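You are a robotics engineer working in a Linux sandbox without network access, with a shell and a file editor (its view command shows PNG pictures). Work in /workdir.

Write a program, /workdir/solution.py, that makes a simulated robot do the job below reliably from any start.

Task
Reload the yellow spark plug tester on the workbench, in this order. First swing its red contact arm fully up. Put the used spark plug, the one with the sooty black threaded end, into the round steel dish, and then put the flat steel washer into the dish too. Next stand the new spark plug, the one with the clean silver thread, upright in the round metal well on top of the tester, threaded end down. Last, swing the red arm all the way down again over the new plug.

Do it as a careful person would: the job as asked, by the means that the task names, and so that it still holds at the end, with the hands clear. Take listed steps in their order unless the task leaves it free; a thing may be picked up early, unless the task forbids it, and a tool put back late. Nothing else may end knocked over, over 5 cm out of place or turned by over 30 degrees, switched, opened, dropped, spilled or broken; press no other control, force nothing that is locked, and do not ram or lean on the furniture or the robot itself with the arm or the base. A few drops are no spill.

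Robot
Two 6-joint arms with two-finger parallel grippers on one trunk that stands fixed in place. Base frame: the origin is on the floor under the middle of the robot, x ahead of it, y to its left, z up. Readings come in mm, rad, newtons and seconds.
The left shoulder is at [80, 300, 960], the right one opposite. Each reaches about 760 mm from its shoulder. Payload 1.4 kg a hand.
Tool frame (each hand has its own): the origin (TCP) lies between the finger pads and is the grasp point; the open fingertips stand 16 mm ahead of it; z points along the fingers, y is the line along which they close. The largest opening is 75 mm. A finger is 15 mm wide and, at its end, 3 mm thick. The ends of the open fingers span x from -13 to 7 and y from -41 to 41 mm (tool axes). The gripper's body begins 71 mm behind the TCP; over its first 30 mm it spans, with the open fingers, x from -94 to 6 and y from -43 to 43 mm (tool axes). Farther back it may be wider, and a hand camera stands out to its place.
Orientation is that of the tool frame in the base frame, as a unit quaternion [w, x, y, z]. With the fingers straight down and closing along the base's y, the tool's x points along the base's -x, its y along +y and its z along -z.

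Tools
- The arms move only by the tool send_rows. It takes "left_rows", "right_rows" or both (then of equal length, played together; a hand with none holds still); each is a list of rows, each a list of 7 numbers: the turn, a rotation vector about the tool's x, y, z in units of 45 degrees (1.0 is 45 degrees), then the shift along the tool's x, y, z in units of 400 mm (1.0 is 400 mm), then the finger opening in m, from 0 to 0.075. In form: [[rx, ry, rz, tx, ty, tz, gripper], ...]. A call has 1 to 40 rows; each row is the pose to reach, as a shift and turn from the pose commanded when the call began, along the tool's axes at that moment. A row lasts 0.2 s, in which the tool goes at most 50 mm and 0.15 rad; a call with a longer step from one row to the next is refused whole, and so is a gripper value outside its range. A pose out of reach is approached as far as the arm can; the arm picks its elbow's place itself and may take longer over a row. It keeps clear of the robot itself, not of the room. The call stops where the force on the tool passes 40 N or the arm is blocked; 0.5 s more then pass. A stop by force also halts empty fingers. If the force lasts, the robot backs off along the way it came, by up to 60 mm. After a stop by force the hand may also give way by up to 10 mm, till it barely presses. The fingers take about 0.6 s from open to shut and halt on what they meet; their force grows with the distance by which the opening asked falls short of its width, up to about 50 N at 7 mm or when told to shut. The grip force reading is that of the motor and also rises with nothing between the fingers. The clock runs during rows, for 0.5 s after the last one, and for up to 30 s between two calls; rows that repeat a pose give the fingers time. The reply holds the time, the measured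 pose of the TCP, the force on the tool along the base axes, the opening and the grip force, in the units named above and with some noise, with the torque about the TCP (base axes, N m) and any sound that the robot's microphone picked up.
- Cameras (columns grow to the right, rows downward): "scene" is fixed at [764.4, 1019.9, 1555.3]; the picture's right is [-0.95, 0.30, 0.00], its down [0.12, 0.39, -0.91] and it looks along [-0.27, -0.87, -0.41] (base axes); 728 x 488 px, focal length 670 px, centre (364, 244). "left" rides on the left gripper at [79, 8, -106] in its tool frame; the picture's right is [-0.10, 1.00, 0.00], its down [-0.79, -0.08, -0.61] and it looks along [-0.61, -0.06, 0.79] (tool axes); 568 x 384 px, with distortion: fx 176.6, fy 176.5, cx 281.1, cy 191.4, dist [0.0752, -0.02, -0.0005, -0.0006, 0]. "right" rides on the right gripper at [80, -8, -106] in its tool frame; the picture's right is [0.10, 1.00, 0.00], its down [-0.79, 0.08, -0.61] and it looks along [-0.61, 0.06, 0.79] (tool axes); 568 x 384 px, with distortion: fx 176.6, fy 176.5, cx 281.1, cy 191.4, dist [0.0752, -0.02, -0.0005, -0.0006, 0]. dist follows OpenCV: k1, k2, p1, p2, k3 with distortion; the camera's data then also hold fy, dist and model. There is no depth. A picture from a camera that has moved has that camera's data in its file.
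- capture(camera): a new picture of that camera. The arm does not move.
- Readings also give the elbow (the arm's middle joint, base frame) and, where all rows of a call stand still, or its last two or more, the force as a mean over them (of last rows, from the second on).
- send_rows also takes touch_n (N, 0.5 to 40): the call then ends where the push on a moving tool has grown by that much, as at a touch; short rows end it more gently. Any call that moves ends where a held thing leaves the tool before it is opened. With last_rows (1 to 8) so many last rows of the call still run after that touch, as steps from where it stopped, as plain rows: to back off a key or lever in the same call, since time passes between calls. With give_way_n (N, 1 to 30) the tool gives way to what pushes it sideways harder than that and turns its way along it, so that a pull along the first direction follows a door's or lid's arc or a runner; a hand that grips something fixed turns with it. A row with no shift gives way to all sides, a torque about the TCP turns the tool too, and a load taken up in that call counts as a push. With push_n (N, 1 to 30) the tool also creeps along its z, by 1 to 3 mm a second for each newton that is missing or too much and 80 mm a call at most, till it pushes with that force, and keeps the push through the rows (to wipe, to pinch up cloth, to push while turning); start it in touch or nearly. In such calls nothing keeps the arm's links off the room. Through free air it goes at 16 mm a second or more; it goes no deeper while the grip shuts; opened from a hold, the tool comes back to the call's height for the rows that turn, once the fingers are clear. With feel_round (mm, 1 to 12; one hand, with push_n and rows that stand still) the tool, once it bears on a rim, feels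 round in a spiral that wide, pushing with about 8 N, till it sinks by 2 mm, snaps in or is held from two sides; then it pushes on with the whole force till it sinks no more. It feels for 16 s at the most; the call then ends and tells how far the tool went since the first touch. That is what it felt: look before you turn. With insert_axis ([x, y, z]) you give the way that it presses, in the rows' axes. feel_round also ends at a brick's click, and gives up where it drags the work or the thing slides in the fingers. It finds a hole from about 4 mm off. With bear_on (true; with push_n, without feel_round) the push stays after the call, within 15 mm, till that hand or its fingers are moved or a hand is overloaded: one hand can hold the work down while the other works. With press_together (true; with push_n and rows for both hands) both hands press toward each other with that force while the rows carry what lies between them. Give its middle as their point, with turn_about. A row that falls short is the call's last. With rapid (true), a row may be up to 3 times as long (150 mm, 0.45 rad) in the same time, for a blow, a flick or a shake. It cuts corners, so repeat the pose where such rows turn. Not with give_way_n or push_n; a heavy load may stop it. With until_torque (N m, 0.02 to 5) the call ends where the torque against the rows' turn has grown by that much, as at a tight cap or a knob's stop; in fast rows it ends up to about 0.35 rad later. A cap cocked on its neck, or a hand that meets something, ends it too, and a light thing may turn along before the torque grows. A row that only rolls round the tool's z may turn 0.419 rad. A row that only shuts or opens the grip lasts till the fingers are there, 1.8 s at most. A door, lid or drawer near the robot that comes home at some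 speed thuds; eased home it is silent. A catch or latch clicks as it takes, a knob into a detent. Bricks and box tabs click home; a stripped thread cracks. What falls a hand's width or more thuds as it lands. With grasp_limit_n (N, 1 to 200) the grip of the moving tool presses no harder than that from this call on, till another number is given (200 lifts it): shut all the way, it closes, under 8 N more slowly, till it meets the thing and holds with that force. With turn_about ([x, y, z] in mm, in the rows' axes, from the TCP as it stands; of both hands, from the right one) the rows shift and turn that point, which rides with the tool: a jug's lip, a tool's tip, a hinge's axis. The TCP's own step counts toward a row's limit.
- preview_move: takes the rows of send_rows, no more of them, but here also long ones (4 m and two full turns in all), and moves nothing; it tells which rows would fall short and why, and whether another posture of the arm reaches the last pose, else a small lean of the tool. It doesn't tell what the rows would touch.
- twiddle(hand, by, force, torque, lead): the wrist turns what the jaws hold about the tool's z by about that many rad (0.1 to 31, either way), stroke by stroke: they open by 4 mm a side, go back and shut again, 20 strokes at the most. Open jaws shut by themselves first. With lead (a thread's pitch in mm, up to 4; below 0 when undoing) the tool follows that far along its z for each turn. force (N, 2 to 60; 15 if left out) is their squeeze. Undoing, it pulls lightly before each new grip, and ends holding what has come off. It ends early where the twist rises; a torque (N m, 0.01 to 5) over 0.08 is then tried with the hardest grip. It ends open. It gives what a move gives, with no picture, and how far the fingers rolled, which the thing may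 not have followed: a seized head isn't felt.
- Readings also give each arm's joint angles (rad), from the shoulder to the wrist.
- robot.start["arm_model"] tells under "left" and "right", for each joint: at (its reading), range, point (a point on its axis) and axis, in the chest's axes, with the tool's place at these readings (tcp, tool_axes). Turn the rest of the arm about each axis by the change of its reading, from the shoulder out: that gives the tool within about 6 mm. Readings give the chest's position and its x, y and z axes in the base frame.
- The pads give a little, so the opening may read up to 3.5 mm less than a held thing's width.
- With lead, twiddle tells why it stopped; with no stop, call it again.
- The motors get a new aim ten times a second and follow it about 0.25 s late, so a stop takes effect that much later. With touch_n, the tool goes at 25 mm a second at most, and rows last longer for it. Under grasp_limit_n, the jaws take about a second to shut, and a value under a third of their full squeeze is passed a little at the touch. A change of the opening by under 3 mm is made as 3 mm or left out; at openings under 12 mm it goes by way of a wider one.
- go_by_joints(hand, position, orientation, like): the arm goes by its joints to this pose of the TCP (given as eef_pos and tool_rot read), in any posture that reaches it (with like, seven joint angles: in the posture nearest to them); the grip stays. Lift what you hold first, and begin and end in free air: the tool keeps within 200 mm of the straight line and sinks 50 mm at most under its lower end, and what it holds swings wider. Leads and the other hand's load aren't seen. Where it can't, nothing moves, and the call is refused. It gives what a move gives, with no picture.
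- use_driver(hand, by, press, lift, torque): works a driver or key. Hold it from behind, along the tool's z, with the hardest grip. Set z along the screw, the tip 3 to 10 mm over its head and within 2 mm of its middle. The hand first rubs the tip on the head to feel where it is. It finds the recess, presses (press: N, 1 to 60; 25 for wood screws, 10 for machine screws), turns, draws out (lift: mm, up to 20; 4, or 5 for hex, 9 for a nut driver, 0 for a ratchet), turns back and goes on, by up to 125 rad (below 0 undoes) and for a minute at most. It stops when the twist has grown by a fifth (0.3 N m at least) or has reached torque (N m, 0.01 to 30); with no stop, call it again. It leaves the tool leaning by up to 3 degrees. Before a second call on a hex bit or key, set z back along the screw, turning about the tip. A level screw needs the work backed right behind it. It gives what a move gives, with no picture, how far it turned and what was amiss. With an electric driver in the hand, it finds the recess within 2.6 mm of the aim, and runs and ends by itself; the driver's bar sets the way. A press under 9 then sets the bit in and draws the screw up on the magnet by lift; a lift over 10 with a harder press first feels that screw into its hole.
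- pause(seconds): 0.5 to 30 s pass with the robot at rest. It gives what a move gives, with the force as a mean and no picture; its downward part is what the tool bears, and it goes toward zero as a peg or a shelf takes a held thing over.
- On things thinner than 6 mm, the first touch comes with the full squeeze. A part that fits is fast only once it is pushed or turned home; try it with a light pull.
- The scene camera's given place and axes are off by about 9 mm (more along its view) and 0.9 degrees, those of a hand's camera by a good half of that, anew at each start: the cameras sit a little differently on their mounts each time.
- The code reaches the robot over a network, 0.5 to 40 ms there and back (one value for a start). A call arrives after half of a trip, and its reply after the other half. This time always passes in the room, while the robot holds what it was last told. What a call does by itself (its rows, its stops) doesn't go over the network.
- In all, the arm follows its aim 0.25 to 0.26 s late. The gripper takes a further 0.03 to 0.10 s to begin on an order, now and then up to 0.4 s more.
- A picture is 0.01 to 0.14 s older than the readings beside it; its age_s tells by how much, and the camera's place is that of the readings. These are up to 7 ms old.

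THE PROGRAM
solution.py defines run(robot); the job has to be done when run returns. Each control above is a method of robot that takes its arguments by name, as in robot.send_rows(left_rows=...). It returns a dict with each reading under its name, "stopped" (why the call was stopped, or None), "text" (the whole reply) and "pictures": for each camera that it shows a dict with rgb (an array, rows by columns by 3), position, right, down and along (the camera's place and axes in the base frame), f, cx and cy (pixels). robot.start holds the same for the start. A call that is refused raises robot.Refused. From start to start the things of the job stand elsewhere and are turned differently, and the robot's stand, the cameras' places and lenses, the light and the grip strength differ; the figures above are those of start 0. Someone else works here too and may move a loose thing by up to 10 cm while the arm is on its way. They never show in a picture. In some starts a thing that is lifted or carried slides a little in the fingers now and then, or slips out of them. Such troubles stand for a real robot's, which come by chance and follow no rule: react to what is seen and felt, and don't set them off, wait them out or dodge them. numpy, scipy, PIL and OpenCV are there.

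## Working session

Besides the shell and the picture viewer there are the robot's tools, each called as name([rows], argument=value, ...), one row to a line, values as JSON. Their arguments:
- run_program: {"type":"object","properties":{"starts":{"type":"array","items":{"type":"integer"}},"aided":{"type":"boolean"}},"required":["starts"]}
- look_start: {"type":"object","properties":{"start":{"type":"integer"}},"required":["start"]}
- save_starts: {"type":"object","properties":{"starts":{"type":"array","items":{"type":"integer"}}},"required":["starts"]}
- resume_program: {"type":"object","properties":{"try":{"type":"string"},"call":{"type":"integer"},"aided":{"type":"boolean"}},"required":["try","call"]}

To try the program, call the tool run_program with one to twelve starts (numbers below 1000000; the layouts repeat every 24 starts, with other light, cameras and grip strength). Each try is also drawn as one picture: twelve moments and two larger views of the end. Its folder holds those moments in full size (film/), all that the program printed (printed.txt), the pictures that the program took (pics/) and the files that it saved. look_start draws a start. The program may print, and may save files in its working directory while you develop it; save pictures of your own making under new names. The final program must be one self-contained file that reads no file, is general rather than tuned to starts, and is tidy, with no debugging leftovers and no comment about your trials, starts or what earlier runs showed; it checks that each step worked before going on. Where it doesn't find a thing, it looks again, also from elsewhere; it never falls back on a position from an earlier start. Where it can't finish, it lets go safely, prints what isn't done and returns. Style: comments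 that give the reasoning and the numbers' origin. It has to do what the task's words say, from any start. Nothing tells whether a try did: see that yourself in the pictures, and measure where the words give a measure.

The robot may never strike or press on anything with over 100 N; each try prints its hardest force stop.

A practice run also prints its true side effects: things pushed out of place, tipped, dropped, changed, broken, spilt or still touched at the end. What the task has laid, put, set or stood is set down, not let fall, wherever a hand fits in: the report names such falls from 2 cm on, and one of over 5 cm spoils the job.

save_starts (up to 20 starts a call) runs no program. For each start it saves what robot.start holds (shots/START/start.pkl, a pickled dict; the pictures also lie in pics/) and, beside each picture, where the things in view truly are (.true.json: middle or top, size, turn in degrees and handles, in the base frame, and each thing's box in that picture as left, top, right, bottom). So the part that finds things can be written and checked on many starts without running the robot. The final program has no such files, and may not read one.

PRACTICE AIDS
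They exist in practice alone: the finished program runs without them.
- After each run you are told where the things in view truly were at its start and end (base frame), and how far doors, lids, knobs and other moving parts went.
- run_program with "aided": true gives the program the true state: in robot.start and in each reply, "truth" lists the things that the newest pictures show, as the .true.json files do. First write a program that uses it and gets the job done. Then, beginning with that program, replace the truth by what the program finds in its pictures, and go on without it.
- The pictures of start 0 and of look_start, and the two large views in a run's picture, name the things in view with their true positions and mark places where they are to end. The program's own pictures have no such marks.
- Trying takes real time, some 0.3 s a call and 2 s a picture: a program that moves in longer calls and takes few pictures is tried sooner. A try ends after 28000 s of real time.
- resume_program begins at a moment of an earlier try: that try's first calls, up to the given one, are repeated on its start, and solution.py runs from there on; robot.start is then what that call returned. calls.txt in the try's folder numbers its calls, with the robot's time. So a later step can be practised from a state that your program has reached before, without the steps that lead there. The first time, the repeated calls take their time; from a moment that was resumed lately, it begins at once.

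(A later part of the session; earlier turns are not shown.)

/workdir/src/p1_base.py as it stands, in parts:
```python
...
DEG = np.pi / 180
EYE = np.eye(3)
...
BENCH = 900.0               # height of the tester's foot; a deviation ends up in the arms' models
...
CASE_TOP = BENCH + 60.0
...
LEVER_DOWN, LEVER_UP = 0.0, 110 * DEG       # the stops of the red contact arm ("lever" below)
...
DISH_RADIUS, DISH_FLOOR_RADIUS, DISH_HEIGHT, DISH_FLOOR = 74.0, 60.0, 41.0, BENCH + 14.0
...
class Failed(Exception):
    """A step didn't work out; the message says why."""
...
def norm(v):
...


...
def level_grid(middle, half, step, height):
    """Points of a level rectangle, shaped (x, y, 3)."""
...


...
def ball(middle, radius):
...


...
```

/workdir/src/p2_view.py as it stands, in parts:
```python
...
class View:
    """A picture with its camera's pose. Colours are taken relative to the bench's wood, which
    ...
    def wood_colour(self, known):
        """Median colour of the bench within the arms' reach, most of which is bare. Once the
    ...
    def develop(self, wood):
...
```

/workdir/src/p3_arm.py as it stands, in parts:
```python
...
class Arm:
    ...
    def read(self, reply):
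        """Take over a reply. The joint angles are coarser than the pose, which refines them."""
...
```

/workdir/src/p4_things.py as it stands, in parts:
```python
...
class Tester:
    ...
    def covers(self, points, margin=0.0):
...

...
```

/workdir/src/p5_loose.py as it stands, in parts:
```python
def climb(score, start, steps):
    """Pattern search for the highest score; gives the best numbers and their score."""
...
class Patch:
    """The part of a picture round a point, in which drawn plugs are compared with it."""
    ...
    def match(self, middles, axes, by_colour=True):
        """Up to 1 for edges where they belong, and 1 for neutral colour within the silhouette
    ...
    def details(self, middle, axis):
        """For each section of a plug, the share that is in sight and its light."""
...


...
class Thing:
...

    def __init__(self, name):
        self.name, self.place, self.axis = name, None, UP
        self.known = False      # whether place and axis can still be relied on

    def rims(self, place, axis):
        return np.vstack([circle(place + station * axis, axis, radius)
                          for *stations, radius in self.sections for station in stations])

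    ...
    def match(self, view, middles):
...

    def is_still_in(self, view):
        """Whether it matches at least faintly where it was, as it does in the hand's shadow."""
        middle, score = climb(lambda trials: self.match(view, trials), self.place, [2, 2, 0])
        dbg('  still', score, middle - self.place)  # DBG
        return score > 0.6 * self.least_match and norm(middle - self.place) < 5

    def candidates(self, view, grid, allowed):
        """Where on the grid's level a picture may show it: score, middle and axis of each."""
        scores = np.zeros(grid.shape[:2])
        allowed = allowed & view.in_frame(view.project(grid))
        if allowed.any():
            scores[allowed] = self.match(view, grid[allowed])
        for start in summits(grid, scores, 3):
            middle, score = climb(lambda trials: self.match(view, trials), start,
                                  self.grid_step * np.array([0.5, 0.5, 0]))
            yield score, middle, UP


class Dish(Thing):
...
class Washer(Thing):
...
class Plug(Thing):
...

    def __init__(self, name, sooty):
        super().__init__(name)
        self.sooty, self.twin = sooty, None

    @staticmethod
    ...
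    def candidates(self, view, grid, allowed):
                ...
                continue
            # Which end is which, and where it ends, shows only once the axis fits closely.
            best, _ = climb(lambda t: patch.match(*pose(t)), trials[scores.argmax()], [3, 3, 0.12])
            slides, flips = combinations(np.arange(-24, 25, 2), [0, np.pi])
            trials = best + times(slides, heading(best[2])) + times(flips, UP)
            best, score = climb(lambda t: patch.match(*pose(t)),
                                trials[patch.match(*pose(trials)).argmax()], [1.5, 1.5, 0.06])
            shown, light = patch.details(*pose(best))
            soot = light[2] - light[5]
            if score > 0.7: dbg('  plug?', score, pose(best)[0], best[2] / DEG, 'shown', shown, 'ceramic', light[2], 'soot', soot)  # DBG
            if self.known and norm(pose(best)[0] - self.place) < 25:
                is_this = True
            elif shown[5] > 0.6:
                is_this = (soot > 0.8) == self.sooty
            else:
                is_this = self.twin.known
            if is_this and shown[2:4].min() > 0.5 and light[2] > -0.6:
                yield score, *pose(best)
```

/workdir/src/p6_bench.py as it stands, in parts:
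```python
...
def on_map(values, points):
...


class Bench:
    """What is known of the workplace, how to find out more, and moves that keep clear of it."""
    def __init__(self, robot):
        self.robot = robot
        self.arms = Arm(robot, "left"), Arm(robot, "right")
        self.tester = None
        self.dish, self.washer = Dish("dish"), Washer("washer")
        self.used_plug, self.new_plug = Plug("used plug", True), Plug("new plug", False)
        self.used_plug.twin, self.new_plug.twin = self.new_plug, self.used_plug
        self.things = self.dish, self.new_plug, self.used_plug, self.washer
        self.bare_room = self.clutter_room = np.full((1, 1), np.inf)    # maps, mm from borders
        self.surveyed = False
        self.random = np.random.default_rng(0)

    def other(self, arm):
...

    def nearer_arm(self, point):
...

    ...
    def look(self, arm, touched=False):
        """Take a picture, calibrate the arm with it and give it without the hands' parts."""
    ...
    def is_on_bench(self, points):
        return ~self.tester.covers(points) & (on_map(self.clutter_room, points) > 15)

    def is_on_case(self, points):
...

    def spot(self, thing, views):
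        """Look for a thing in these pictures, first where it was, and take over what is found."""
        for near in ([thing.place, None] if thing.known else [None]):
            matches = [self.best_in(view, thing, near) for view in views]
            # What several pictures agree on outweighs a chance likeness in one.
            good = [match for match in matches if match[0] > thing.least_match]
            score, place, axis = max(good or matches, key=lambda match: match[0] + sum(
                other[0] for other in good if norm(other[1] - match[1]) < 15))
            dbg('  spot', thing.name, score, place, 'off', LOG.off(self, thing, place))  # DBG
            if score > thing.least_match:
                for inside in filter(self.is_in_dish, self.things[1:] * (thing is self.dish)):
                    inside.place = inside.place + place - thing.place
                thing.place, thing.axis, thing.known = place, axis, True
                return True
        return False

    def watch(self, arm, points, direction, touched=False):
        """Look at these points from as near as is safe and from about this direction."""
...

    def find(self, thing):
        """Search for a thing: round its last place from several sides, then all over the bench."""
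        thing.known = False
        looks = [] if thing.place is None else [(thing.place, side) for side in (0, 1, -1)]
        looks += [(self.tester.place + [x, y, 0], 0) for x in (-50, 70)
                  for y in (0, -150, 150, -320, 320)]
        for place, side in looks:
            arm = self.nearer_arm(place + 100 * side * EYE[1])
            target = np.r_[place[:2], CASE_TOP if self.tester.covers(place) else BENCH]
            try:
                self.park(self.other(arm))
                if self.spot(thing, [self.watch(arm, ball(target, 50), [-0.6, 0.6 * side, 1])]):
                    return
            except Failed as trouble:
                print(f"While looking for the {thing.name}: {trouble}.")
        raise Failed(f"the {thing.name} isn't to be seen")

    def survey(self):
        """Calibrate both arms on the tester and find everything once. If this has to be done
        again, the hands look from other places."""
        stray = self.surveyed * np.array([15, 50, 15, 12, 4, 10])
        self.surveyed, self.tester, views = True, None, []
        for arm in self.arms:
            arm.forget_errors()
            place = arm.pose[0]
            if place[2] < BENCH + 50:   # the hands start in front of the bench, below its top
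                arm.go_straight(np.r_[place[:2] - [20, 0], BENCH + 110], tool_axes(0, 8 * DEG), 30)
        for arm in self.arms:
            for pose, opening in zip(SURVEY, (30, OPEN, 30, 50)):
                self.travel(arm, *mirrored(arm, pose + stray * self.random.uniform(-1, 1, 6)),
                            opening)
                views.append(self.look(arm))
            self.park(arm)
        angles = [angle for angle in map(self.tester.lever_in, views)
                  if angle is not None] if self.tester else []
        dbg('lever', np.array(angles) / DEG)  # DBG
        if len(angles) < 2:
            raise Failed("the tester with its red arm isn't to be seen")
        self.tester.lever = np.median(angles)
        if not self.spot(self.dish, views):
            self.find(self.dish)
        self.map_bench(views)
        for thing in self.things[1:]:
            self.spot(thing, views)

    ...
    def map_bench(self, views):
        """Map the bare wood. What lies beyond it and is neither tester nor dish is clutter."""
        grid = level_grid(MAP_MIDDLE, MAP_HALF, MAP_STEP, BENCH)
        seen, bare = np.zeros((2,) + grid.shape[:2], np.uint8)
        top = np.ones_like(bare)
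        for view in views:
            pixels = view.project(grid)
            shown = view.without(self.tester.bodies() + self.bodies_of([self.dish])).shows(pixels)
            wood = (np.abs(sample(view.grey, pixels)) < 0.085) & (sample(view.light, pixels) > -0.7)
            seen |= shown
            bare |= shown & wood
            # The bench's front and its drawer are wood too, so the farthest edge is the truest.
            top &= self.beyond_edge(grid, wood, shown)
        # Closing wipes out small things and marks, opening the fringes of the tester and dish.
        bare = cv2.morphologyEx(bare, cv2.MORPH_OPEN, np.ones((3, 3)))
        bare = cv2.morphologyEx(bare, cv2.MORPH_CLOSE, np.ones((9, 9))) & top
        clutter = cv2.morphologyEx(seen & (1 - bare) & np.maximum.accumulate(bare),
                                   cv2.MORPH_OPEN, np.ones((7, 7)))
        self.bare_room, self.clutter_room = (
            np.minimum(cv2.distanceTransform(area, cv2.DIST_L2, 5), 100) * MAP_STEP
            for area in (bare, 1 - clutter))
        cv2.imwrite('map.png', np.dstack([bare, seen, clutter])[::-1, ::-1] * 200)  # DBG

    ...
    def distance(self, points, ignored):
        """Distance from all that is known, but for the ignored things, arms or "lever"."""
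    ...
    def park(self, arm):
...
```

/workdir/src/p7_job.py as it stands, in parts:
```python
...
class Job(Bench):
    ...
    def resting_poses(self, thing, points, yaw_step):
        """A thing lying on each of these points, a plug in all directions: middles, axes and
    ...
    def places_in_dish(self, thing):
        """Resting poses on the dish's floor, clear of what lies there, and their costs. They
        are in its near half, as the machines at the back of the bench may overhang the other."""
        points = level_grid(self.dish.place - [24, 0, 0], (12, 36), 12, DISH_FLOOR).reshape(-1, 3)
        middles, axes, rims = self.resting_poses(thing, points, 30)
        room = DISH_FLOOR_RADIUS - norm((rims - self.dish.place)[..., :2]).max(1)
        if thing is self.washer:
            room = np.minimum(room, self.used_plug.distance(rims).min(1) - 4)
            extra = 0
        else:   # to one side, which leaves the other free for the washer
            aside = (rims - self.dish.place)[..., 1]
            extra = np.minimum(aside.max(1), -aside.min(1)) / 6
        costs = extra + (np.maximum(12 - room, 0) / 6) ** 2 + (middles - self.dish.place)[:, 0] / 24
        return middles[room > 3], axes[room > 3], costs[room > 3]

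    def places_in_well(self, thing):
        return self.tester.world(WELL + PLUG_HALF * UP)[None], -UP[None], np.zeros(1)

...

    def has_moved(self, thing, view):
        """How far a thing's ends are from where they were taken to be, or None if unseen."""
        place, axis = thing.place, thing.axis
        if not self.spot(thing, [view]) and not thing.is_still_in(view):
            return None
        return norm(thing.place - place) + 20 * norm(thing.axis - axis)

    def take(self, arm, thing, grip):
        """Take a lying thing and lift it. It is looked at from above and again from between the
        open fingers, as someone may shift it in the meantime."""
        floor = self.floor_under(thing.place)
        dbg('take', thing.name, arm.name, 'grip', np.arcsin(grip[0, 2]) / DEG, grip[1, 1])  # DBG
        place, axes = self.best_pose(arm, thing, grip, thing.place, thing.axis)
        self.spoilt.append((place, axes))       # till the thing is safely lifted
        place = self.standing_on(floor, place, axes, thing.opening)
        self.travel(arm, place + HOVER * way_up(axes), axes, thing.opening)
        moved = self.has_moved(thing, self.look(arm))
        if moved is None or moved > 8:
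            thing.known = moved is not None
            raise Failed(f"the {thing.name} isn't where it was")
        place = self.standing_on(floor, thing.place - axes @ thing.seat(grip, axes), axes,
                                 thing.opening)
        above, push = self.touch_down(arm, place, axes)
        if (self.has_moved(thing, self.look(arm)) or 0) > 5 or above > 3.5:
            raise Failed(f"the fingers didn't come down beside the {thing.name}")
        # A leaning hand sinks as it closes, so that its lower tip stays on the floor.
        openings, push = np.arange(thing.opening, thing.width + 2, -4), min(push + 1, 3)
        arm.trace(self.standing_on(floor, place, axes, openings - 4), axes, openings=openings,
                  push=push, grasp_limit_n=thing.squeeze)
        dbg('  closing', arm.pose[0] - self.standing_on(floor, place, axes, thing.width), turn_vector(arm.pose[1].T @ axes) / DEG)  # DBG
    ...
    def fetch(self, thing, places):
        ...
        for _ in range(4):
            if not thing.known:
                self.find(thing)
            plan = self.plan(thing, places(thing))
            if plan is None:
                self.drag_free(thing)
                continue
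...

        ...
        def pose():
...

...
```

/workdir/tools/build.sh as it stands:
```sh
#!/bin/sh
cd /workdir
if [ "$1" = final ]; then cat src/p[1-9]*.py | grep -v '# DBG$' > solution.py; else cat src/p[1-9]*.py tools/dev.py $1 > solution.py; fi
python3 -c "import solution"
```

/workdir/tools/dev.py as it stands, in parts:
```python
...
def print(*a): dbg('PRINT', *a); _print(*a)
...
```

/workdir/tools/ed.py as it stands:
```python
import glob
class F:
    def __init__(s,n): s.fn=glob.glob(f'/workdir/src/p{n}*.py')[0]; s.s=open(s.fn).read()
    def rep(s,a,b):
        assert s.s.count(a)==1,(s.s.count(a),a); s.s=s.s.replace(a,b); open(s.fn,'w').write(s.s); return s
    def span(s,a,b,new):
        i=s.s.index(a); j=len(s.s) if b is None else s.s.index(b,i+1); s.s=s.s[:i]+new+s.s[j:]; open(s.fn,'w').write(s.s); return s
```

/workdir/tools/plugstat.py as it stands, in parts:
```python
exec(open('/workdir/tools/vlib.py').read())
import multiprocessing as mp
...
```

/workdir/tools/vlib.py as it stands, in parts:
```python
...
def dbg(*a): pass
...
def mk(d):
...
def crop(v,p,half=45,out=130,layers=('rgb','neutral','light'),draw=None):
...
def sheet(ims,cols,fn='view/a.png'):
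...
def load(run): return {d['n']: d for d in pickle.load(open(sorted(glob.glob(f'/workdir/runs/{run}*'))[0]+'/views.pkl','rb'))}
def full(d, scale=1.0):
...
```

```bash
cd /workdir && cat > tools/plugstat2.py <<'E'
import pickle,numpy as np
np.set_printoptions(precision=2,suppress=True,linewidth=200)
R=pickle.load(open('view/plugstat.pkl','rb'))
R=[r for r in R if r['score']>0.85 and r['shown'][2:4].min()>0.5 and r['cer']>-0.6]
pc=lambda v: np.percentile(v,[0,2,10,50,90,98,100]) if len(v) else None
for who in ('use','use~','new','new~','false'):
    S=[r for r in R if r['who']==who]
    print(who,len(S),'score',pc([r['score'] for r in S]),'cer',pc([r['cer'] for r in S]))
    for lo,hi in ((0.3,0.6),(0.6,0.85),(0.85,1.1)):
        for dl,dh in ((0,160),(160,250),(250,500)):
            T=[r['soot'] for r in S if lo<r['shown'][5]<=hi and dl<r['dist']<=dh]
            if T and who in('use','new'): print('   thread shown',lo,hi,'dist',dl,dh,len(T),pc(T))
F=[r for r in R if r['who']=='false']
print('false on bare',sum(r['bare']>0 for r in F),'of',len(F))
for r in F:
    if r['bare']>0 or r['p'][0]>500: print(r['run'],r['n'],f"{r['score']:.2f}",r['p'].round(),f"cer {r['cer']:.2f} soot {r['soot']:.2f} d {r['dist']:.0f} bare {r['bare']:.0f}",r['shown'].round(1))
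E
python3 tools/plugstat2.py | cut -c1-170 | head -90
```

```text
use 434 score [0.85 0.88 0.95 1.12 1.25 1.33 1.41] cer [-0.6  -0.23 -0.02  0.14  0.26  0.31  0.4 ]
   thread shown 0.3 0.6 dist 0 160 5 [0.06 0.14 0.45 1.1  1.18 1.21 1.21]
   thread shown 0.3 0.6 dist 160 250 26 [-0.07  0.41  0.96  1.2   1.35  1.37  1.38]
   thread shown 0.3 0.6 dist 250 500 28 [0.75 0.77 0.83 1.01 1.18 1.22 1.22]
   thread shown 0.6 0.85 dist 0 160 3 [0.86 0.87 0.89 0.99 1.   1.   1.  ]
   thread shown 0.6 0.85 dist 160 250 48 [0.57 0.7  0.97 1.07 1.19 1.24 1.26]
   thread shown 0.6 0.85 dist 250 500 9 [1.03 1.03 1.04 1.07 1.13 1.13 1.13]
   thread shown 0.85 1.1 dist 0 160 17 [-0.14  0.07  0.56  0.78  1.13  1.21  1.25]
   thread shown 0.85 1.1 dist 160 250 37 [0.28 0.45 0.63 0.94 1.09 1.21 1.26]
   thread shown 0.85 1.1 dist 250 500 2 [0.87 0.87 0.88 0.95 1.02 1.03 1.04]
use~ 18 score [0.86 0.86 0.88 0.92 0.99 1.01 1.01] cer [-0.56 -0.54 -0.47 -0.3  -0.11 -0.04 -0.02]
new 470 score [0.85 0.86 0.89 1.   1.22 1.38 1.44] cer [-0.55 -0.44 -0.3   0.08  0.27  0.32  0.41]
   thread shown 0.3 0.6 dist 0 160 1 [0.29 0.29 0.29 0.29 0.29 0.29 0.29]
   thread shown 0.3 0.6 dist 160 250 1 [0.68 0.68 0.68 0.68 0.68 0.68 0.68]
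   thread shown 0.3 0.6 dist 250 500 4 [-0.03 -0.03 -0.03  0.14  0.33  0.33  0.34]
   thread shown 0.6 0.85 dist 160 250 1 [-0.2 -0.2 -0.2 -0.2 -0.2 -0.2 -0.2]
   thread shown 0.6 0.85 dist 250 500 3 [0.37 0.37 0.38 0.42 0.45 0.46 0.46]
   thread shown 0.85 1.1 dist 0 160 121 [-0.17 -0.07 -0.    0.19  0.67  0.79  0.89]
   thread shown 0.85 1.1 dist 160 250 96 [-0.11  0.01  0.23  0.42  0.55  0.75  0.79]
   thread shown 0.85 1.1 dist 250 500 233 [0.11 0.22 0.32 0.46 0.57 0.76 0.83]
new~ 2 score [0.89 0.89 0.9  0.95 1.   1.01 1.01] cer [-0.35 -0.34 -0.32 -0.18 -0.05 -0.02 -0.01]
false 91 score [0.85 0.85 0.87 0.93 1.06 1.09 1.12] cer [-0.6  -0.59 -0.54 -0.23  0.03  0.18  0.24]
false on bare 24 of 91
023_start0 136 0.86 [596.  32. 970.] cer -0.03 soot 0.35 d 198 bare 0 [0.  0.1 0.9 1.  0.9 0.9]
023_start16 17 1.07 [ 698. -256.  910.] cer -0.57 soot 0.03 d 337 bare 35 [0.2 0.5 0.6 0.7 0.8 0.9]
023_start16 153 0.96 [578.  64. 970.] cer -0.04 soot -0.04 d 184 bare 0 [0.8 0.5 1.  0.7 0.  0. ]
023_start16 153 0.92 [584.  78. 970.] cer -0.11 soot 0.20 d 196 bare 0 [0.  0.2 0.9 1.  0.9 0.9]
023_start16 155 0.96 [590.  55. 970.] cer 0.07 soot 0.07 d 182 bare 0 [0.8 0.5 1.  0.7 0.  0. ]
023_start16 155 0.95 [592.  56. 970.] cer 0.05 soot 0.05 d 184 bare 0 [0.8 0.6 1.  0.8 0.  0. ]
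024_start10 139 0.89 [625.   6. 970.] cer -0.21 soot -0.03 d 184 bare 0 [0.  0.  0.6 1.  0.9 0.9]
025_start21 71 1.04 [526. 272. 910.] cer -0.19 soot -0.19 d 324 bare 80 [0.4 0.  0.9 0.8 0.3 0. ]
025_start21 219 0.92 [613.  63. 970.] cer 0.04 soot 0.40 d 201 bare 0 [0.  0.  0.5 1.  0.9 0.8]
025_start21 219 0.89 [622.  67. 970.] cer 0.02 soot 0.14 d 209 bare 0 [0.7 0.3 1.  0.9 0.7 0. ]
025_start21 219 0.89 [633.  76. 970.] cer -0.42 soot -0.43 d 221 bare 0 [0.7 0.3 1.  1.  1.  0.5]
025_start21 234 0.95 [721.  61. 910.] cer 0.15 soot 0.26 d 382 bare 55 [0.  0.  0.7 0.8 0.9 0.9]
025_start21 234 0.97 [749.  68. 910.] cer -0.54 soot -0.77 d 407 bare 85 [0.7 0.3 1.  0.8 0.9 0.7]
025_start21 234 1.06 [630.  42. 970.] cer 0.10 soot 0.10 d 271 bare 0 [0.7 0.3 0.9 0.6 0.3 0. ]
026_start17 174 0.99 [599.  22. 970.] cer -0.17 soot -0.17 d 218 bare 0 [0.7 0.4 1.  0.8 0.  0. ]
026_start22 237 0.96 [754.  15. 910.] cer -0.47 soot -0.47 d 381 bare 80 [0.7 0.3 1.  1.  0.9 0.7]
026_start22 237 0.94 [730.   8. 910.] cer -0.02 soot 0.18 d 361 bare 55 [0.  0.  0.8 0.9 0.9 0.8]
027_start37 135 0.93 [798.  94. 910.] cer -0.33 soot -0.06 d 374 bare 157 [0.1 0.1 0.5 0.7 0.8 0.8]
028_start102 183 0.86 [729. 259. 910.] cer -0.06 soot 0.20 d 428 bare 127 [0.  0.2 0.8 0.9 0.9 0.7]
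028_start102 183 0.90 [618. 141. 970.] cer -0.39 soot -0.34 d 255 bare 0 [0.5 0.9 1.  1.  0.9 0.6]
028_start102 183 0.90 [617. 141. 970.] cer -0.34 soot -0.29 d 255 bare 0 [0.4 0.9 1.  1.  0.8 0.6]
028_start96 183 0.87 [603.  17. 970.] cer -0.11 soot -0.11 d 193 bare 0 [0.7 0.4 1.  0.8 0.1 0. ]
028_start96 203 0.88 [734.  21. 910.] cer 0.09 soot 0.14 d 370 bare 70 [0.  0.4 0.8 0.9 0.9 0.8]
028_start98 154 0.85 [585. -42. 970.] cer -0.37 soot -0.37 d 191 bare 0 [0.7 0.4 1.  0.9 0.3 0. ]
028_start99 142 0.95 [611.   7. 970.] cer -0.39 soot -0.39 d 189 bare 0 [0.7 0.4 1.  0.9 0.2 0. ]
029_start106 137 0.95 [620.  14. 970.] cer -0.16 soot -0.16 d 190 bare 0 [0.7 0.4 1.  0.9 0.2 0. ]
029_start108 135 0.91 [598.  69. 970.] cer -0.23 soot 0.15 d 201 bare 0 [0.  0.1 0.9 1.  0.9 0.8]
029_start108 135 0.89 [599.  69. 970.] cer -0.24 soot 0.05 d 202 bare 0 [0.  0.1 0.9 1.  0.9 0.7]
029_start109 149 0.94 [596.  21. 970.] cer -0.19 soot -0.19 d 197 bare 0 [0.7 0.3 1.  0.9 0.4 0. ]
029_start110 157 0.96 [601.  80. 970.] cer -0.27 soot 0.06 d 215 bare 0 [0.  0.  0.8 1.  0.9 0.8]
029_start110 157 0.91 [605.  80. 970.] cer -0.10 soot 0.30 d 217 bare 0 [0.7 0.3 1.  0.9 0.8 0.1]
029_start111 137 0.89 [613.  17. 970.] cer -0.08 soot 0.10 d 196 bare 0 [0.  0.  0.8 1.  0.9 0.9]
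029_start112 146 0.98 [614.  79. 970.] cer -0.20 soot -0.07 d 230 bare 0 [0.3 0.8 1.  1.  0.9 0.7]
029_start112 146 1.00 [612.  78. 970.] cer -0.19 soot -0.12 d 228 bare 0 [0.2 0.7 0.9 1.  0.8 0.6]
029_start113 136 0.85 [591.  21. 970.] cer -0.02 soot -0.02 d 186 bare 0 [0.8 0.5 1.  0.7 0.  0. ]
031_start1002 110 0.87 [502. 212. 910.] cer -0.35 soot 0.10 d 162 bare 5 [0.  0.2 0.9 0.6 0.5 0.3]
031_start1010 17 0.90 [527.  79. 910.] cer 0.03 soot -0.05 d 425 bare 49 [0.  0.  0.7 0.7 0.5 0.3]
031_start1010 50 0.86 [529.  78. 910.] cer -0.05 soot -0.05 d 253 bare 48 [0.7 0.3 1.  0.7 0.5 0. ]
031_start1010 52 0.92 [661. 103. 910.] cer 0.24 soot -0.00 d 320 bare 97 [0.  0.4 1.  1.  1.  1. ]
031_start1010 52 0.94 [661. 102. 910.] cer 0.24 soot -0.00 d 319 bare 93 [0.1 0.5 1.  1.  1.  1. ]
031_start1010 58 0.91 [560.  91. 910.] cer -0.10 soot -0.10 d 288 bare 55 [0.  0.  0.6 0.5 0.1 0. ]
031_start1010 156 1.01 [657. 100. 910.] cer 0.17 soot 0.09 d 325 bare 90 [0.9 0.8 1.  0.7 0.4 0. ]
031_start1010 264 0.89 [460. -11. 910.] cer -0.01 soot -0.01 d 326 bare 25 [0.8 0.9 0.9 0.5 0.5 0.7]
032_start1010 32 0.87 [655. 125. 910.] cer -0.06 soot 0.01 d 380 bare 110 [0.  0.1 0.6 0.7 0.9 1. ]
032_start1010 48 0.96 [662.  96. 910.] cer -0.09 soot -0.09 d 302 bare 87 [0.8 0.5 1.  0.7 0.3 0. ]
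032_start1010 78 0.86 [664. 103. 910.] cer -0.12 soot 0.00 d 329 bare 98 [0.8 0.7 1.  1.  1.  1. ]
032_start1010 84 0.94 [665.  84. 910.] cer -0.11 soot -0.02 d 270 bare 82 [0.4 0.8 1.  1.  1.  0.9]
032_start1010 84 0.98 [664. 101. 910.] cer -0.09 soot 0.01 d 280 bare 94 [0.8 0.7 1.  1.  1.  1. ]
032_start1010 84 0.88 [602. 103. 910.] cer -0.08 soot -0.08 d 258 bare 72 [0.8 0.6 1.  0.7 0.1 0. ]
032_start1010 114 0.85 [668. 102. 910.] cer -0.13 soot -0.01 d 267 bare 97 [0.  0.  0.6 0.9 0.9 0.9]
032_start1010 114 1.11 [515. -17. 970.] cer -0.13 soot -0.13 d 116 bare 0 [0.9 0.9 1.  0.7 0.2 0. ]
```

```bash
cd /workdir && cat > tools/plugstat3.py <<'E'
exec(open('/workdir/tools/vlib.py').read())
R=pickle.load(open('view/plugstat.pkl','rb'))
R=[r for r in R if r['score']>0.85 and r['shown'][2:4].min()>0.5 and r['cer']>-0.6 and r['who'] in('use','new') and r['shown'][5]>0.6]
ims=[];seen=set()
U=sorted([r for r in R if r['who']=='use'],key=lambda r:r['soot']); N=sorted([r for r in R if r['who']=='new'],key=lambda r:-r['soot'])
for L in (U,N):
    k=0
    for r in L:
        if (r['run'],r['n']) in seen: continue
        seen.add((r['run'],r['n'])); d=load(r['run'])[r['n']]; v=mk(d)
        im=crop(v,r['p'],48,170,('rgb',)); cv2.putText(im,f"{r['soot']:.2f} {r['run'][9:]} {r['n']} s{r['score']:.2f}",(2,12),0,0.4,(0,255,0),1); ims.append(im); k+=1
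        if k==16: break
sheet(ims,8)
E
python3 tools/plugstat3.py; grep -n "PLUG_SECTIONS\|^THREAD\|^SHELL\|^HEXAGON\|^CERAMIC" -A1 src/p1_base.py | head -20
```

```text
34:THREAD, SHELL, HEXAGON = (23.5, 33.5, 6.8), (14.3, 23.5, 9.7), (5.0, 14.3, 11.4)
35:CERAMIC, CONE, TERMINAL = (-20.0, 5.0, 6.5), (-24.0, -20.0, 4.5), (-33.5, -24.0, 2.5)
36:PLUG_SECTIONS = (TERMINAL, CONE, CERAMIC, HEXAGON, SHELL, THREAD)
37-PLUG_HALF = 33.5
```

View /workdir/view/a.png

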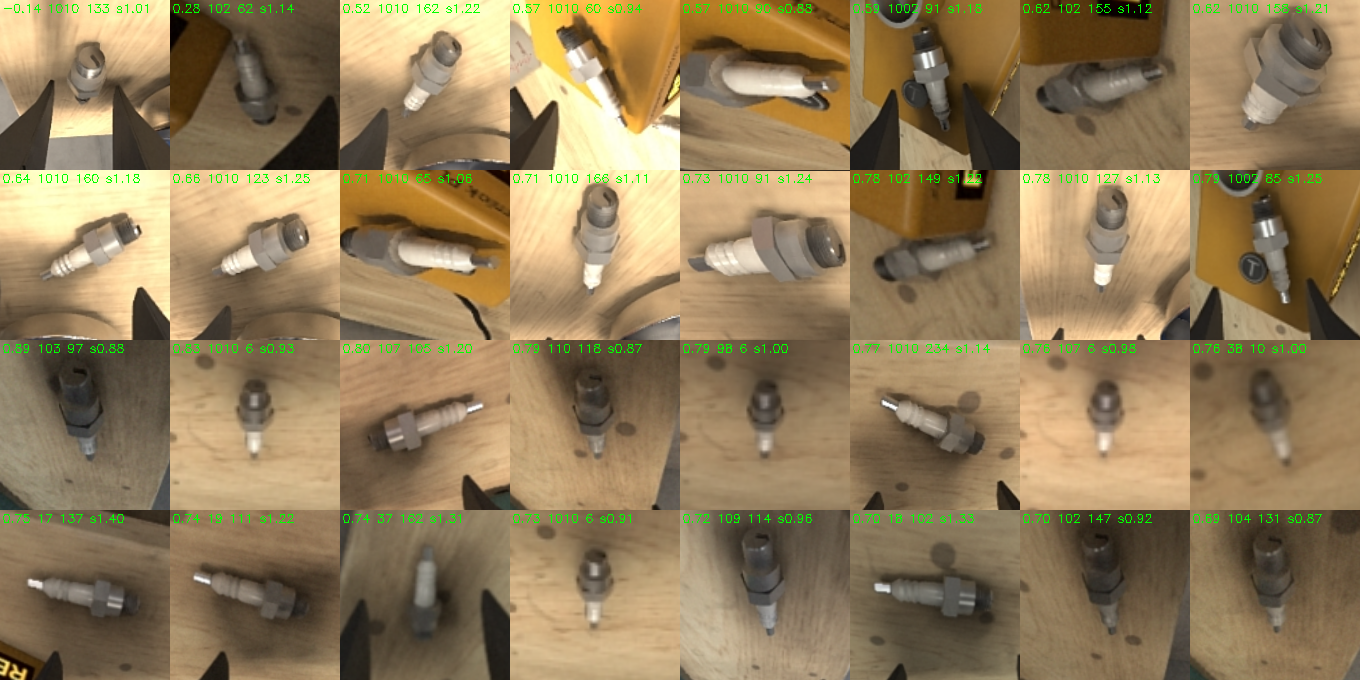

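```bash
cd /workdir && python3 - <<'E'
exec(open('/workdir/tools/ed.py').read())
f=F(5)
f.span('''            soot = light[2] - light[5]
''',None,'''            if score > 0.7: dbg('  plug?', score, pose(best)[0], best[2] / DEG, 'shown', shown, 'ceramic', light[2], 'soot', light[2] - light[5])  # DBG
            if shown[2:4].min() > 0.5 and light[2] > -0.6:      # the ceramic is white
                yield score, *pose(best)

    def note(self, place, axis, views):
        """Also keep how much darker than the ceramic its thread is, where both are in sight and
        out of the hands' shadow. If it has jumped, it may be the other plug."""
        if not self.known or norm(place - self.place) > 25:
            self.soot = []
        super().note(place, axis, views)
        for view in views:
            shown, light = Patch(view, place).details(place, axis)
            if min(shown[2], shown[5]) > 0.4 and light[2] > -0.2 and norm(view.place - place) < 480:
                self.soot.append(light[2] - light[5])


''')
f.rep('''    def __init__(self, name, sooty):
        super().__init__(name)
        self.sooty, self.twin = sooty, None
''','''    def __init__(self, name):
        super().__init__(name)
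        self.soot = []      # one measure from each picture
''')
f.rep('''    def rims(self, place, axis):''','''    def note(self, place, axis, views):
        """Take over the pose that was found in these pictures."""
        self.place, self.axis, self.known = place, axis, True

    def rims(self, place, axis):''')
f=F(6)
f.rep('''Plug("used plug", True), Plug("new plug", False)
        self.used_plug.twin, self.new_plug.twin = self.new_plug, self.used_plug
''','''Plug("used plug"), Plug("new plug")
''')
f.rep('''thing.place, thing.axis, thing.known = place, axis, True''','''thing.note(place, axis, views)''')
f.rep('''        return ~self.tester.covers(points) & (on_map(self.clutter_room, points) > 15)
''','''        return (on_map(self.top, points) & (on_map(self.clutter_room, points) > 15)
                & ~self.tester.covers(points))
''')
f.rep('''        self.bare_room = self.clutter_room = np.full((1, 1), np.inf)    # maps, mm from borders
''','''        # Maps: what lies behind the bench's edge, and mm from the borders of bare wood and clutter.
        self.top = np.full((1, 1), True)
        self.bare_room = self.clutter_room = np.full((1, 1), np.inf)
''')
f.rep('''        top = np.ones_like(bare)
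''','''        self.top = np.full(bare.shape, True)
''')
f.rep('            top &= self','            self.top &= self')
f.rep('np.ones((9, 9))) & top','np.ones((9, 9))) & self.top')
E
cat > tools/ident.py <<'E'
exec(open('/workdir/tools/vlib.py').read())
import multiprocessing as mp
cv2.setNumThreads(1)
S=pickle.load(open('view/surveys.pkl','rb'))
S['1002b']=list(load('032_start1002').values())[:8]
def one(s):
    W=S[s]
    b=Bench.__new__(Bench); b.tester=Tester(*W[7]['tester']); b.tester.lever=LEVER_DOWN
    b.dish,b.washer,b.used_plug,b.new_plug=Dish('dish'),Washer('washer'),Plug('used plug'),Plug('new plug'); b.things=b.dish,b.new_plug,b.used_plug,b.washer
    b.top=np.full((1,1),True); b.bare_room=b.clutter_room=np.full((1,1),np.inf)
    wood={'left':None,'right':None}; vs=[]
    for d in W:
        v=View(d['pic'],d['place'],d['axes']); v.unhidden=d['unhidden'].copy()
        wood[d['hand']]=w=v.wood_colour(wood[d['hand']]); v.develop(w); vs.append(v)
    b.spot(b.dish,vs); b.map_bench(vs); out={}
    for t in b.things[1:]: b.spot(t,vs)
    for t in b.things[1:3]:
        who=[k for k in ('used plug','new plug') if t.known and norm(W[7]['mine'][k]-t.place)<8]
        out[who[0][:3] if who else 'FALSE' if t.known else 'none']=' '.join(f'{x*100:.0f}' for x in sorted(t.soot))
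    w='' if b.washer.known and W[7]['mine']['washer'] is not None and norm(b.washer.place-W[7]['mine']['washer'])<6 else ' WASHER?'+str(b.washer.known)
    return s+' '+' / '.join(f'{k} {v}' for k,v in sorted(out.items()))+w
class LOG:
    off=lambda *a:''
with mp.Pool(2) as P: print(' | '.join(P.map(one,list(S),1)))
E
time OMP_NUM_THREADS=1 OPENBLAS_NUM_THREADS=1 python3 tools/ident.py
```

```text
1010 new 52 54 55 81 / use 70 71 77 83 88 90 | 1002 new 37 37 / use 75 95 95 96 97 | 114 new 39 41 / use 87 103 109 113 | 113 new 29 34 35 36 / use 84 92 93 93 96 100 102 109 | 112 new 33 35 42 / use 89 93 93 96 98 101 | 111 new 8 33 34 37 38 / use 77 87 90 95 99 101 102 104 | 110 new 36 40 55 / use 75 93 101 101 WASHER?True | 109 new 18 44 44 46 47 / use 82 83 90 91 93 95 101 | 108 new 36 46 / use 77 86 87 94 96 | 106 new 19 43 45 46 51 / use 85 92 96 100 102 111 112 114 | 99 new 24 50 51 53 58 / use 77 89 90 93 95 105 105 109 | 98 new 29 48 50 56 77 / use 83 84 91 91 91 92 | 97 new 45 45 55 / use 82 83 90 98 102 103 | 96 new 11 33 37 41 42 / use 75 92 97 100 101 106 113 | 107 new 26 49 50 53 74 / use 92 96 99 100 101 108 109 | 105 new 17 42 42 50 67 / use 65 81 85 86 89 93 94 102 | 104 new 37 40 41 43 / use 80 88 93 98 101 105 106 | 103 new 38 41 47 49 / use 112 112 128 | 102 new 28 39 48 / use 80 96 98 103 103 | 101 new 22 46 57 57 61 / use 80 93 93 99 102 104 107 | 100 new 45 46 47 50 / use 93 101 113 | 38 new 42 54 76 / use 79 93 97 98 WASHER?True | 37 new 14 38 40 44 45 / use 88 91 99 100 105 108 | 36 new 39 44 46 52 / use 75 76 83 85 88 92 | 31 new 45 45 52 53 / use 93 96 113 | 22 new 18 41 50 53 63 / use 79 83 86 92 93 94 97 98 | 17 new 14 44 45 46 47 / use 94 95 97 98 101 102 105 | 21 new 32 41 / use 80 85 92 94 95 97 | 20 new 25 41 43 46 64 / use 62 84 93 94 95 97 98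 108 | 18 new 44 46 / use 79 91 101 102 | 10 new 45 47 48 51 / use 87 91 95 95 99 101 107 112 | 23 new 26 40 43 43 66 / use 86 89 89 91 92 103 115 | 19 new 45 48 51 53 / use 98 101 102 109 | 16 new 34 34 / use 79 84 92 96 97 | 0 new 8 28 31 31 37 / use 79 90 91 95 95 96 99 107 | 7 new 42 43 43 49 / use 95 97 102 108 116 117 | 15 new 22 50 52 52 56 / use 93 94 94 100 107 109 112 114 | 14 FALSE 47 47 74 / none  WASHER?True | 13 new 19 54 59 64 65 / use 99 101 102 110 111 115 | 12 new 52 54 64 / use 85 91 93 94 100 | 11 new 20 45 48 50 71 / use 83 92 92 94 100 110 126 | 8 new 21 47 54 57 61 / use 86 99 108 110 110 113 121 | 9 new 24 43 44 45 70 / use 66 85 85 86 89 90 92 106 | 6 new 23 29 42 / use 79 96 97 98 100 | 4 new 44 50 51 51 / use 98 103 104 118 | 2 new 27 50 56 59 76 / use 90 92 93 94 96 110 | 1 new 43 47 54 / use 85 88 91 92 94 95 | 5 new 39 41 43 46 / use 80 92 94 100 102 105 106 | 3 new 20 46 49 51 65 / use 83 91 95 97 97 101 101 108 | 1002b new 32 39 46 / use 74 82 88 90 97
real	6m41.514s
user	12m11.645s
sys	0m46.433s
```

```bash
cd /workdir && python3 - <<'E'
exec(open('/workdir/tools/ed.py').read())
f=F(5)
f.span('''    def is_still_in(self, view):''','''    def candidates(self, view, grid, allowed):
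        """Where on''','''    def likeness_in(self, view):
        """Its match where it was, as a share of the least that counts in a search. In the hand's
        shadow or seen end on, 0.6 to 1 remain."""
        middle, score = climb(lambda trials: self.match(view, trials), self.place, [2, 2, 0])
        dbg('  still', score, middle - self.place)  # DBG
        return score / self.least_match * (norm(middle - self.place) < 5)

''')
f.rep('''                self.soot.append(light[2] - light[5])
''','''                self.soot.append(light[2] - light[5])

    def sootiness(self):
        """Above 0 if it seems sooty: the measure is about 0.95 for soot and 0.45 for steel."""
        return np.median(self.soot + [0.7]) - 0.7
''')
f=F(6)
f.rep('''    def spot(self, thing, views):
        """Look for a thing in these pictures, first where it was, and take over what is found."""
        for near in ([thing.place, None] if thing.known else [None]):
''','''    def spot(self, thing, views, anywhere=True):
        """Look for a thing in these pictures, first where it was, and take over what is found."""
        for near in [thing.place] * bool(thing.known) + [None] * bool(anywhere):
''')
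f.span('''    def find(self, thing):''','''    def survey(self):''','''    def look_down_on(self, place, side=0):
        """Look at a place from the front, or from its left (side 1) or right (side -1)."""
        arm = self.nearer_arm(place + 100 * side * EYE[1])
        target = np.r_[place[:2], CASE_TOP if self.tester.covers(place) else BENCH]
        self.park(self.other(arm))
        return self.watch(arm, ball(target, 50), [-0.6, 0.6 * side, 1])

    def find(self, thing):
        """Search for a thing: round its last place from several sides, then all over the bench.
        What is seen only from afar has to pass a look from near by."""
        looks = [] if thing.place is None else [(thing.place, side) for side in (0, 1, -1)]
        looks += [(self.tester.place + [x, y, 0], 0) for x in (-50, 70)
                  for y in (0, -150, 150, -320, 320)]
        for place, side in looks:
            thing.known = False
            try:
                view = self.look_down_on(place, side)
                if self.spot(thing, [view]) and (
                        norm(thing.place - view.place) < 230
                        or self.spot(thing, [self.look_down_on(thing.place)], anywhere=False)):
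                    return
            except Failed as trouble:
                print(f"While looking for the {thing.name}: {trouble}.")
        thing.known = False
        raise Failed(f"the {thing.name} isn't to be seen")

    def tell_plugs_apart(self):
        """Make sure that the plug which counts as the used one has the sootier thread. A clean
        thread may mirror something dark, so in doubt both are looked at from more sides."""
        used, new = self.used_plug, self.new_plug
        for side in (0, 1, -1, None):
            if used.known and new.known and new.sootiness() > max(used.sootiness(), 0):
                used.place, new.place = new.place, used.place
                used.axis, new.axis = new.axis, used.axis
                used.soot, new.soot = new.soot, used.soot
            dbg('soot', np.array(used.soot) * 10, np.array(new.soot) * 10)  # DBG
            if side is None or (used.known and new.known
                                and min(used.sootiness(), -new.sootiness()) > 0.06):
                return
            for plug in (used, new):
                if not (plug.known and self.spot(plug, [self.look_down_on(plug.place, side)],
                                                 anywhere=False)):
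                    self.find(plug)

''')
f=F(7)
f.span('''    def has_moved(self, thing, view):''','''    def take(self''','''    def has_moved(self, thing, view, anywhere=True):
        """How far a thing's ends are from where they were taken to be, or None if unseen."""
        place, axis, likeness = thing.place, thing.axis, thing.likeness_in(view)
        if not self.spot(thing, [view], anywhere and likeness < 0.75) and likeness < 0.6:
            return None
        return norm(thing.place - place) + 20 * norm(thing.axis - axis)

''')
f.rep('if moved is None or moved > 8:','if moved is None or moved > 11:     # a plug seen end on may seem to have moved 10 mm')
f.rep('(self.has_moved(thing, self.look(arm)) or 0) > 5','(self.has_moved(thing, self.look(arm), anywhere=False) or 0) > 5')
f.span('''        """Resting poses on the dish's floor''','''    def places_in_well''','''        """Resting poses on the dish's floor, clear of what lies there, and their costs. If they
        can be, they are in its near half, as the machines at the back may overhang the other."""
        points = level_grid(self.dish.place, (36, 36), 12, DISH_FLOOR)
        points = points if thing is self.washer else points[:3]
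        middles, axes, rims = self.resting_poses(thing, points.reshape(-1, 3), 30)
        room = DISH_FLOOR_RADIUS - norm((rims - self.dish.place)[..., :2]).max(1)
        far = (middles - self.dish.place)[:, 0]
        if thing is self.washer:
            room = np.minimum(room, self.used_plug.distance(rims).min(1) - 4)
            extra = np.maximum(far + 12, 0) / 2
        else:   # to one side, which leaves the other free for the washer
            aside = (rims - self.dish.place)[..., 1]
            extra = np.minimum(aside.max(1), -aside.min(1)) / 6
        costs = extra + (np.maximum(12 - room, 0) / 6) ** 2 + far / 24
        fits = room >= min(3, room.max())
        return middles[fits], axes[fits], costs[fits]

''')
f.rep('''            if not thing.known:
                self.find(thing)
            plan = ''','''            if not thing.known:
                self.find(thing)
            if thing is self.used_plug:
                self.tell_plugs_apart()
            plan = ''')
E
grep -n "def level_grid" -A8 src/p*.py; grep -n "DISH_" src/p1_base.py; grep -E "PRINT|spot (used|dish)|let go|STOPPED|take" runs/032_start1010/dbg.txt | grep -v CRASH | cut -c1-150 | sed -n '40,64p'; python3 - <<'E'
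import pickle
S=pickle.load(open('/workdir/view/surveys.pkl','rb'))
for s in ('110','38'): print(S[s][7]['mine']['washer'])
E
grep "spot washer" runs/029_start110/dbg.txt | head -3
```

```text
src/p1_base.py:104:def level_grid(middle, half, step, height):
src/p1_base.py-105-    """Points of a level rectangle, shaped (x, y, 3)."""
src/p1_base.py-106-    xs, ys = (m + np.arange(-h, h + step / 2, step) for m, h in zip(middle, half))
src/p1_base.py-107-    return np.stack(np.meshgrid(xs, ys, [height], indexing="ij"), -1)[:, :, 0]
src/p1_base.py-108-
src/p1_base.py-109-
src/p1_base.py-110-def box_distance(beyond):
src/p1_base.py-111-    """Signed distance from a box or cylinder, given how far a point is beyond each face."""
src/p1_base.py-112-    return norm(np.maximum(beyond, 0)) + np.minimum(beyond.max(-1), 0)
40:DISH_RADIUS, DISH_FLOOR_RADIUS, DISH_HEIGHT, DISH_FLOOR = 74.0, 60.0, 41.0, BENCH + 14.0
[87] PRINT Trying to put the used plug into the dish: the used plug isn't where it was.
[90]   spot used plug 0.00 None off 
[92]   spot used plug 0.53 [435.7 132.5 910.5] off [-125.9  134.3  -59.5] (tilt 90)
[94]   spot used plug 0.00 None off 
[97]   spot used plug 1.12 [562.7 -0.7 970.5] off [1.1 1.2 0.5] (tilt 90)
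[97] take used plug right grip 0.00 -1.00
[99]   spot used plug 0.82 [569. -12.4 970.5] off [  7.4 -10.5   0.5] (tilt 90)
[99]   spot used plug 0.81 [568.9 -11.9 970.5] off [  7.3 -10.    0.5] (tilt 90)
[105]   spot used plug 0.86 [562.4 6.6 970.5] off [0.8 8.5 0.5] (tilt 90)
[105] PRINT Trying to put the used plug into the dish: the fingers didn't come down beside the used plug.
[106] take used plug right grip 30.00 1.00
[108]   spot used plug 0.79 [562.6 0.5 970.5] off [1.  2.4 0.5] (tilt 90)
[108]   spot used plug 0.82 [561. -2. 970.5] off [-0.5 -0.1  0.5] (tilt 90)
[114]   spot used plug 1.10 [515.4 -16.7 970.5] off [-46.2 -14.8   0.5] (tilt 90)
[114] PRINT Trying to put the used plug into the dish: the fingers didn't come down beside the used plug.
[116] take used plug left grip -20.00 -1.00
[118]   spot used plug 1.34 [561.5 -1.3 970.5] off [-0.1  0.6  0.5] (tilt 90)
[118] PRINT Trying to put the used plug into the dish: the used plug isn't where it was.
[119] take used plug right grip 35.00 1.00
[121]   spot used plug 0.00 None off 
[121]   spot used plug 0.81 [431.7 -55.6 910.5] off [-129.9  -53.7  -59.5] (tilt 90)
[121] PRINT Trying to put the used plug into the dish: the used plug isn't where it was.
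[123]   spot used plug 0.00 None off 
[126]   spot used plug 1.22 [561.1 -1.6 970.5] off [-0.5  0.3  0.5] (tilt 90)
[127] take used plug right grip 0.00 -1.00
[447.63964995  55.56143308 901.        ]
[449.52156522  54.86241843 901.        ]
[20]   spot washer 1.15 [441.2 50. 901.4] off [-6.5 -5.6  0.4] (tilt 0)
[57]   spot washer 0.99 [448.3 56.2 901.4] off [0.6 0.7 0.4] (tilt 0)
[59]   spot washer 0.52 [445.9 56.8 901.4] off [-1.8  1.2  0.4] (tilt 0)
```

```bash
cd /workdir && sh tools/build.sh && python3 -c "import ast;ast.parse(open('solution.py').read())" && grep -n "is_still_in\|twin\|sooty" solution.py | head
```

```text
1119:        """Above 0 if it seems sooty: the measure is about 0.95 for soot and 0.45 for steel."""
2101:_NAMES = {'dish': 'parts dish', 'washer': 'washer', 'used plug': 'sooty spark plug', 'new plug': 'new spark plug'}
```

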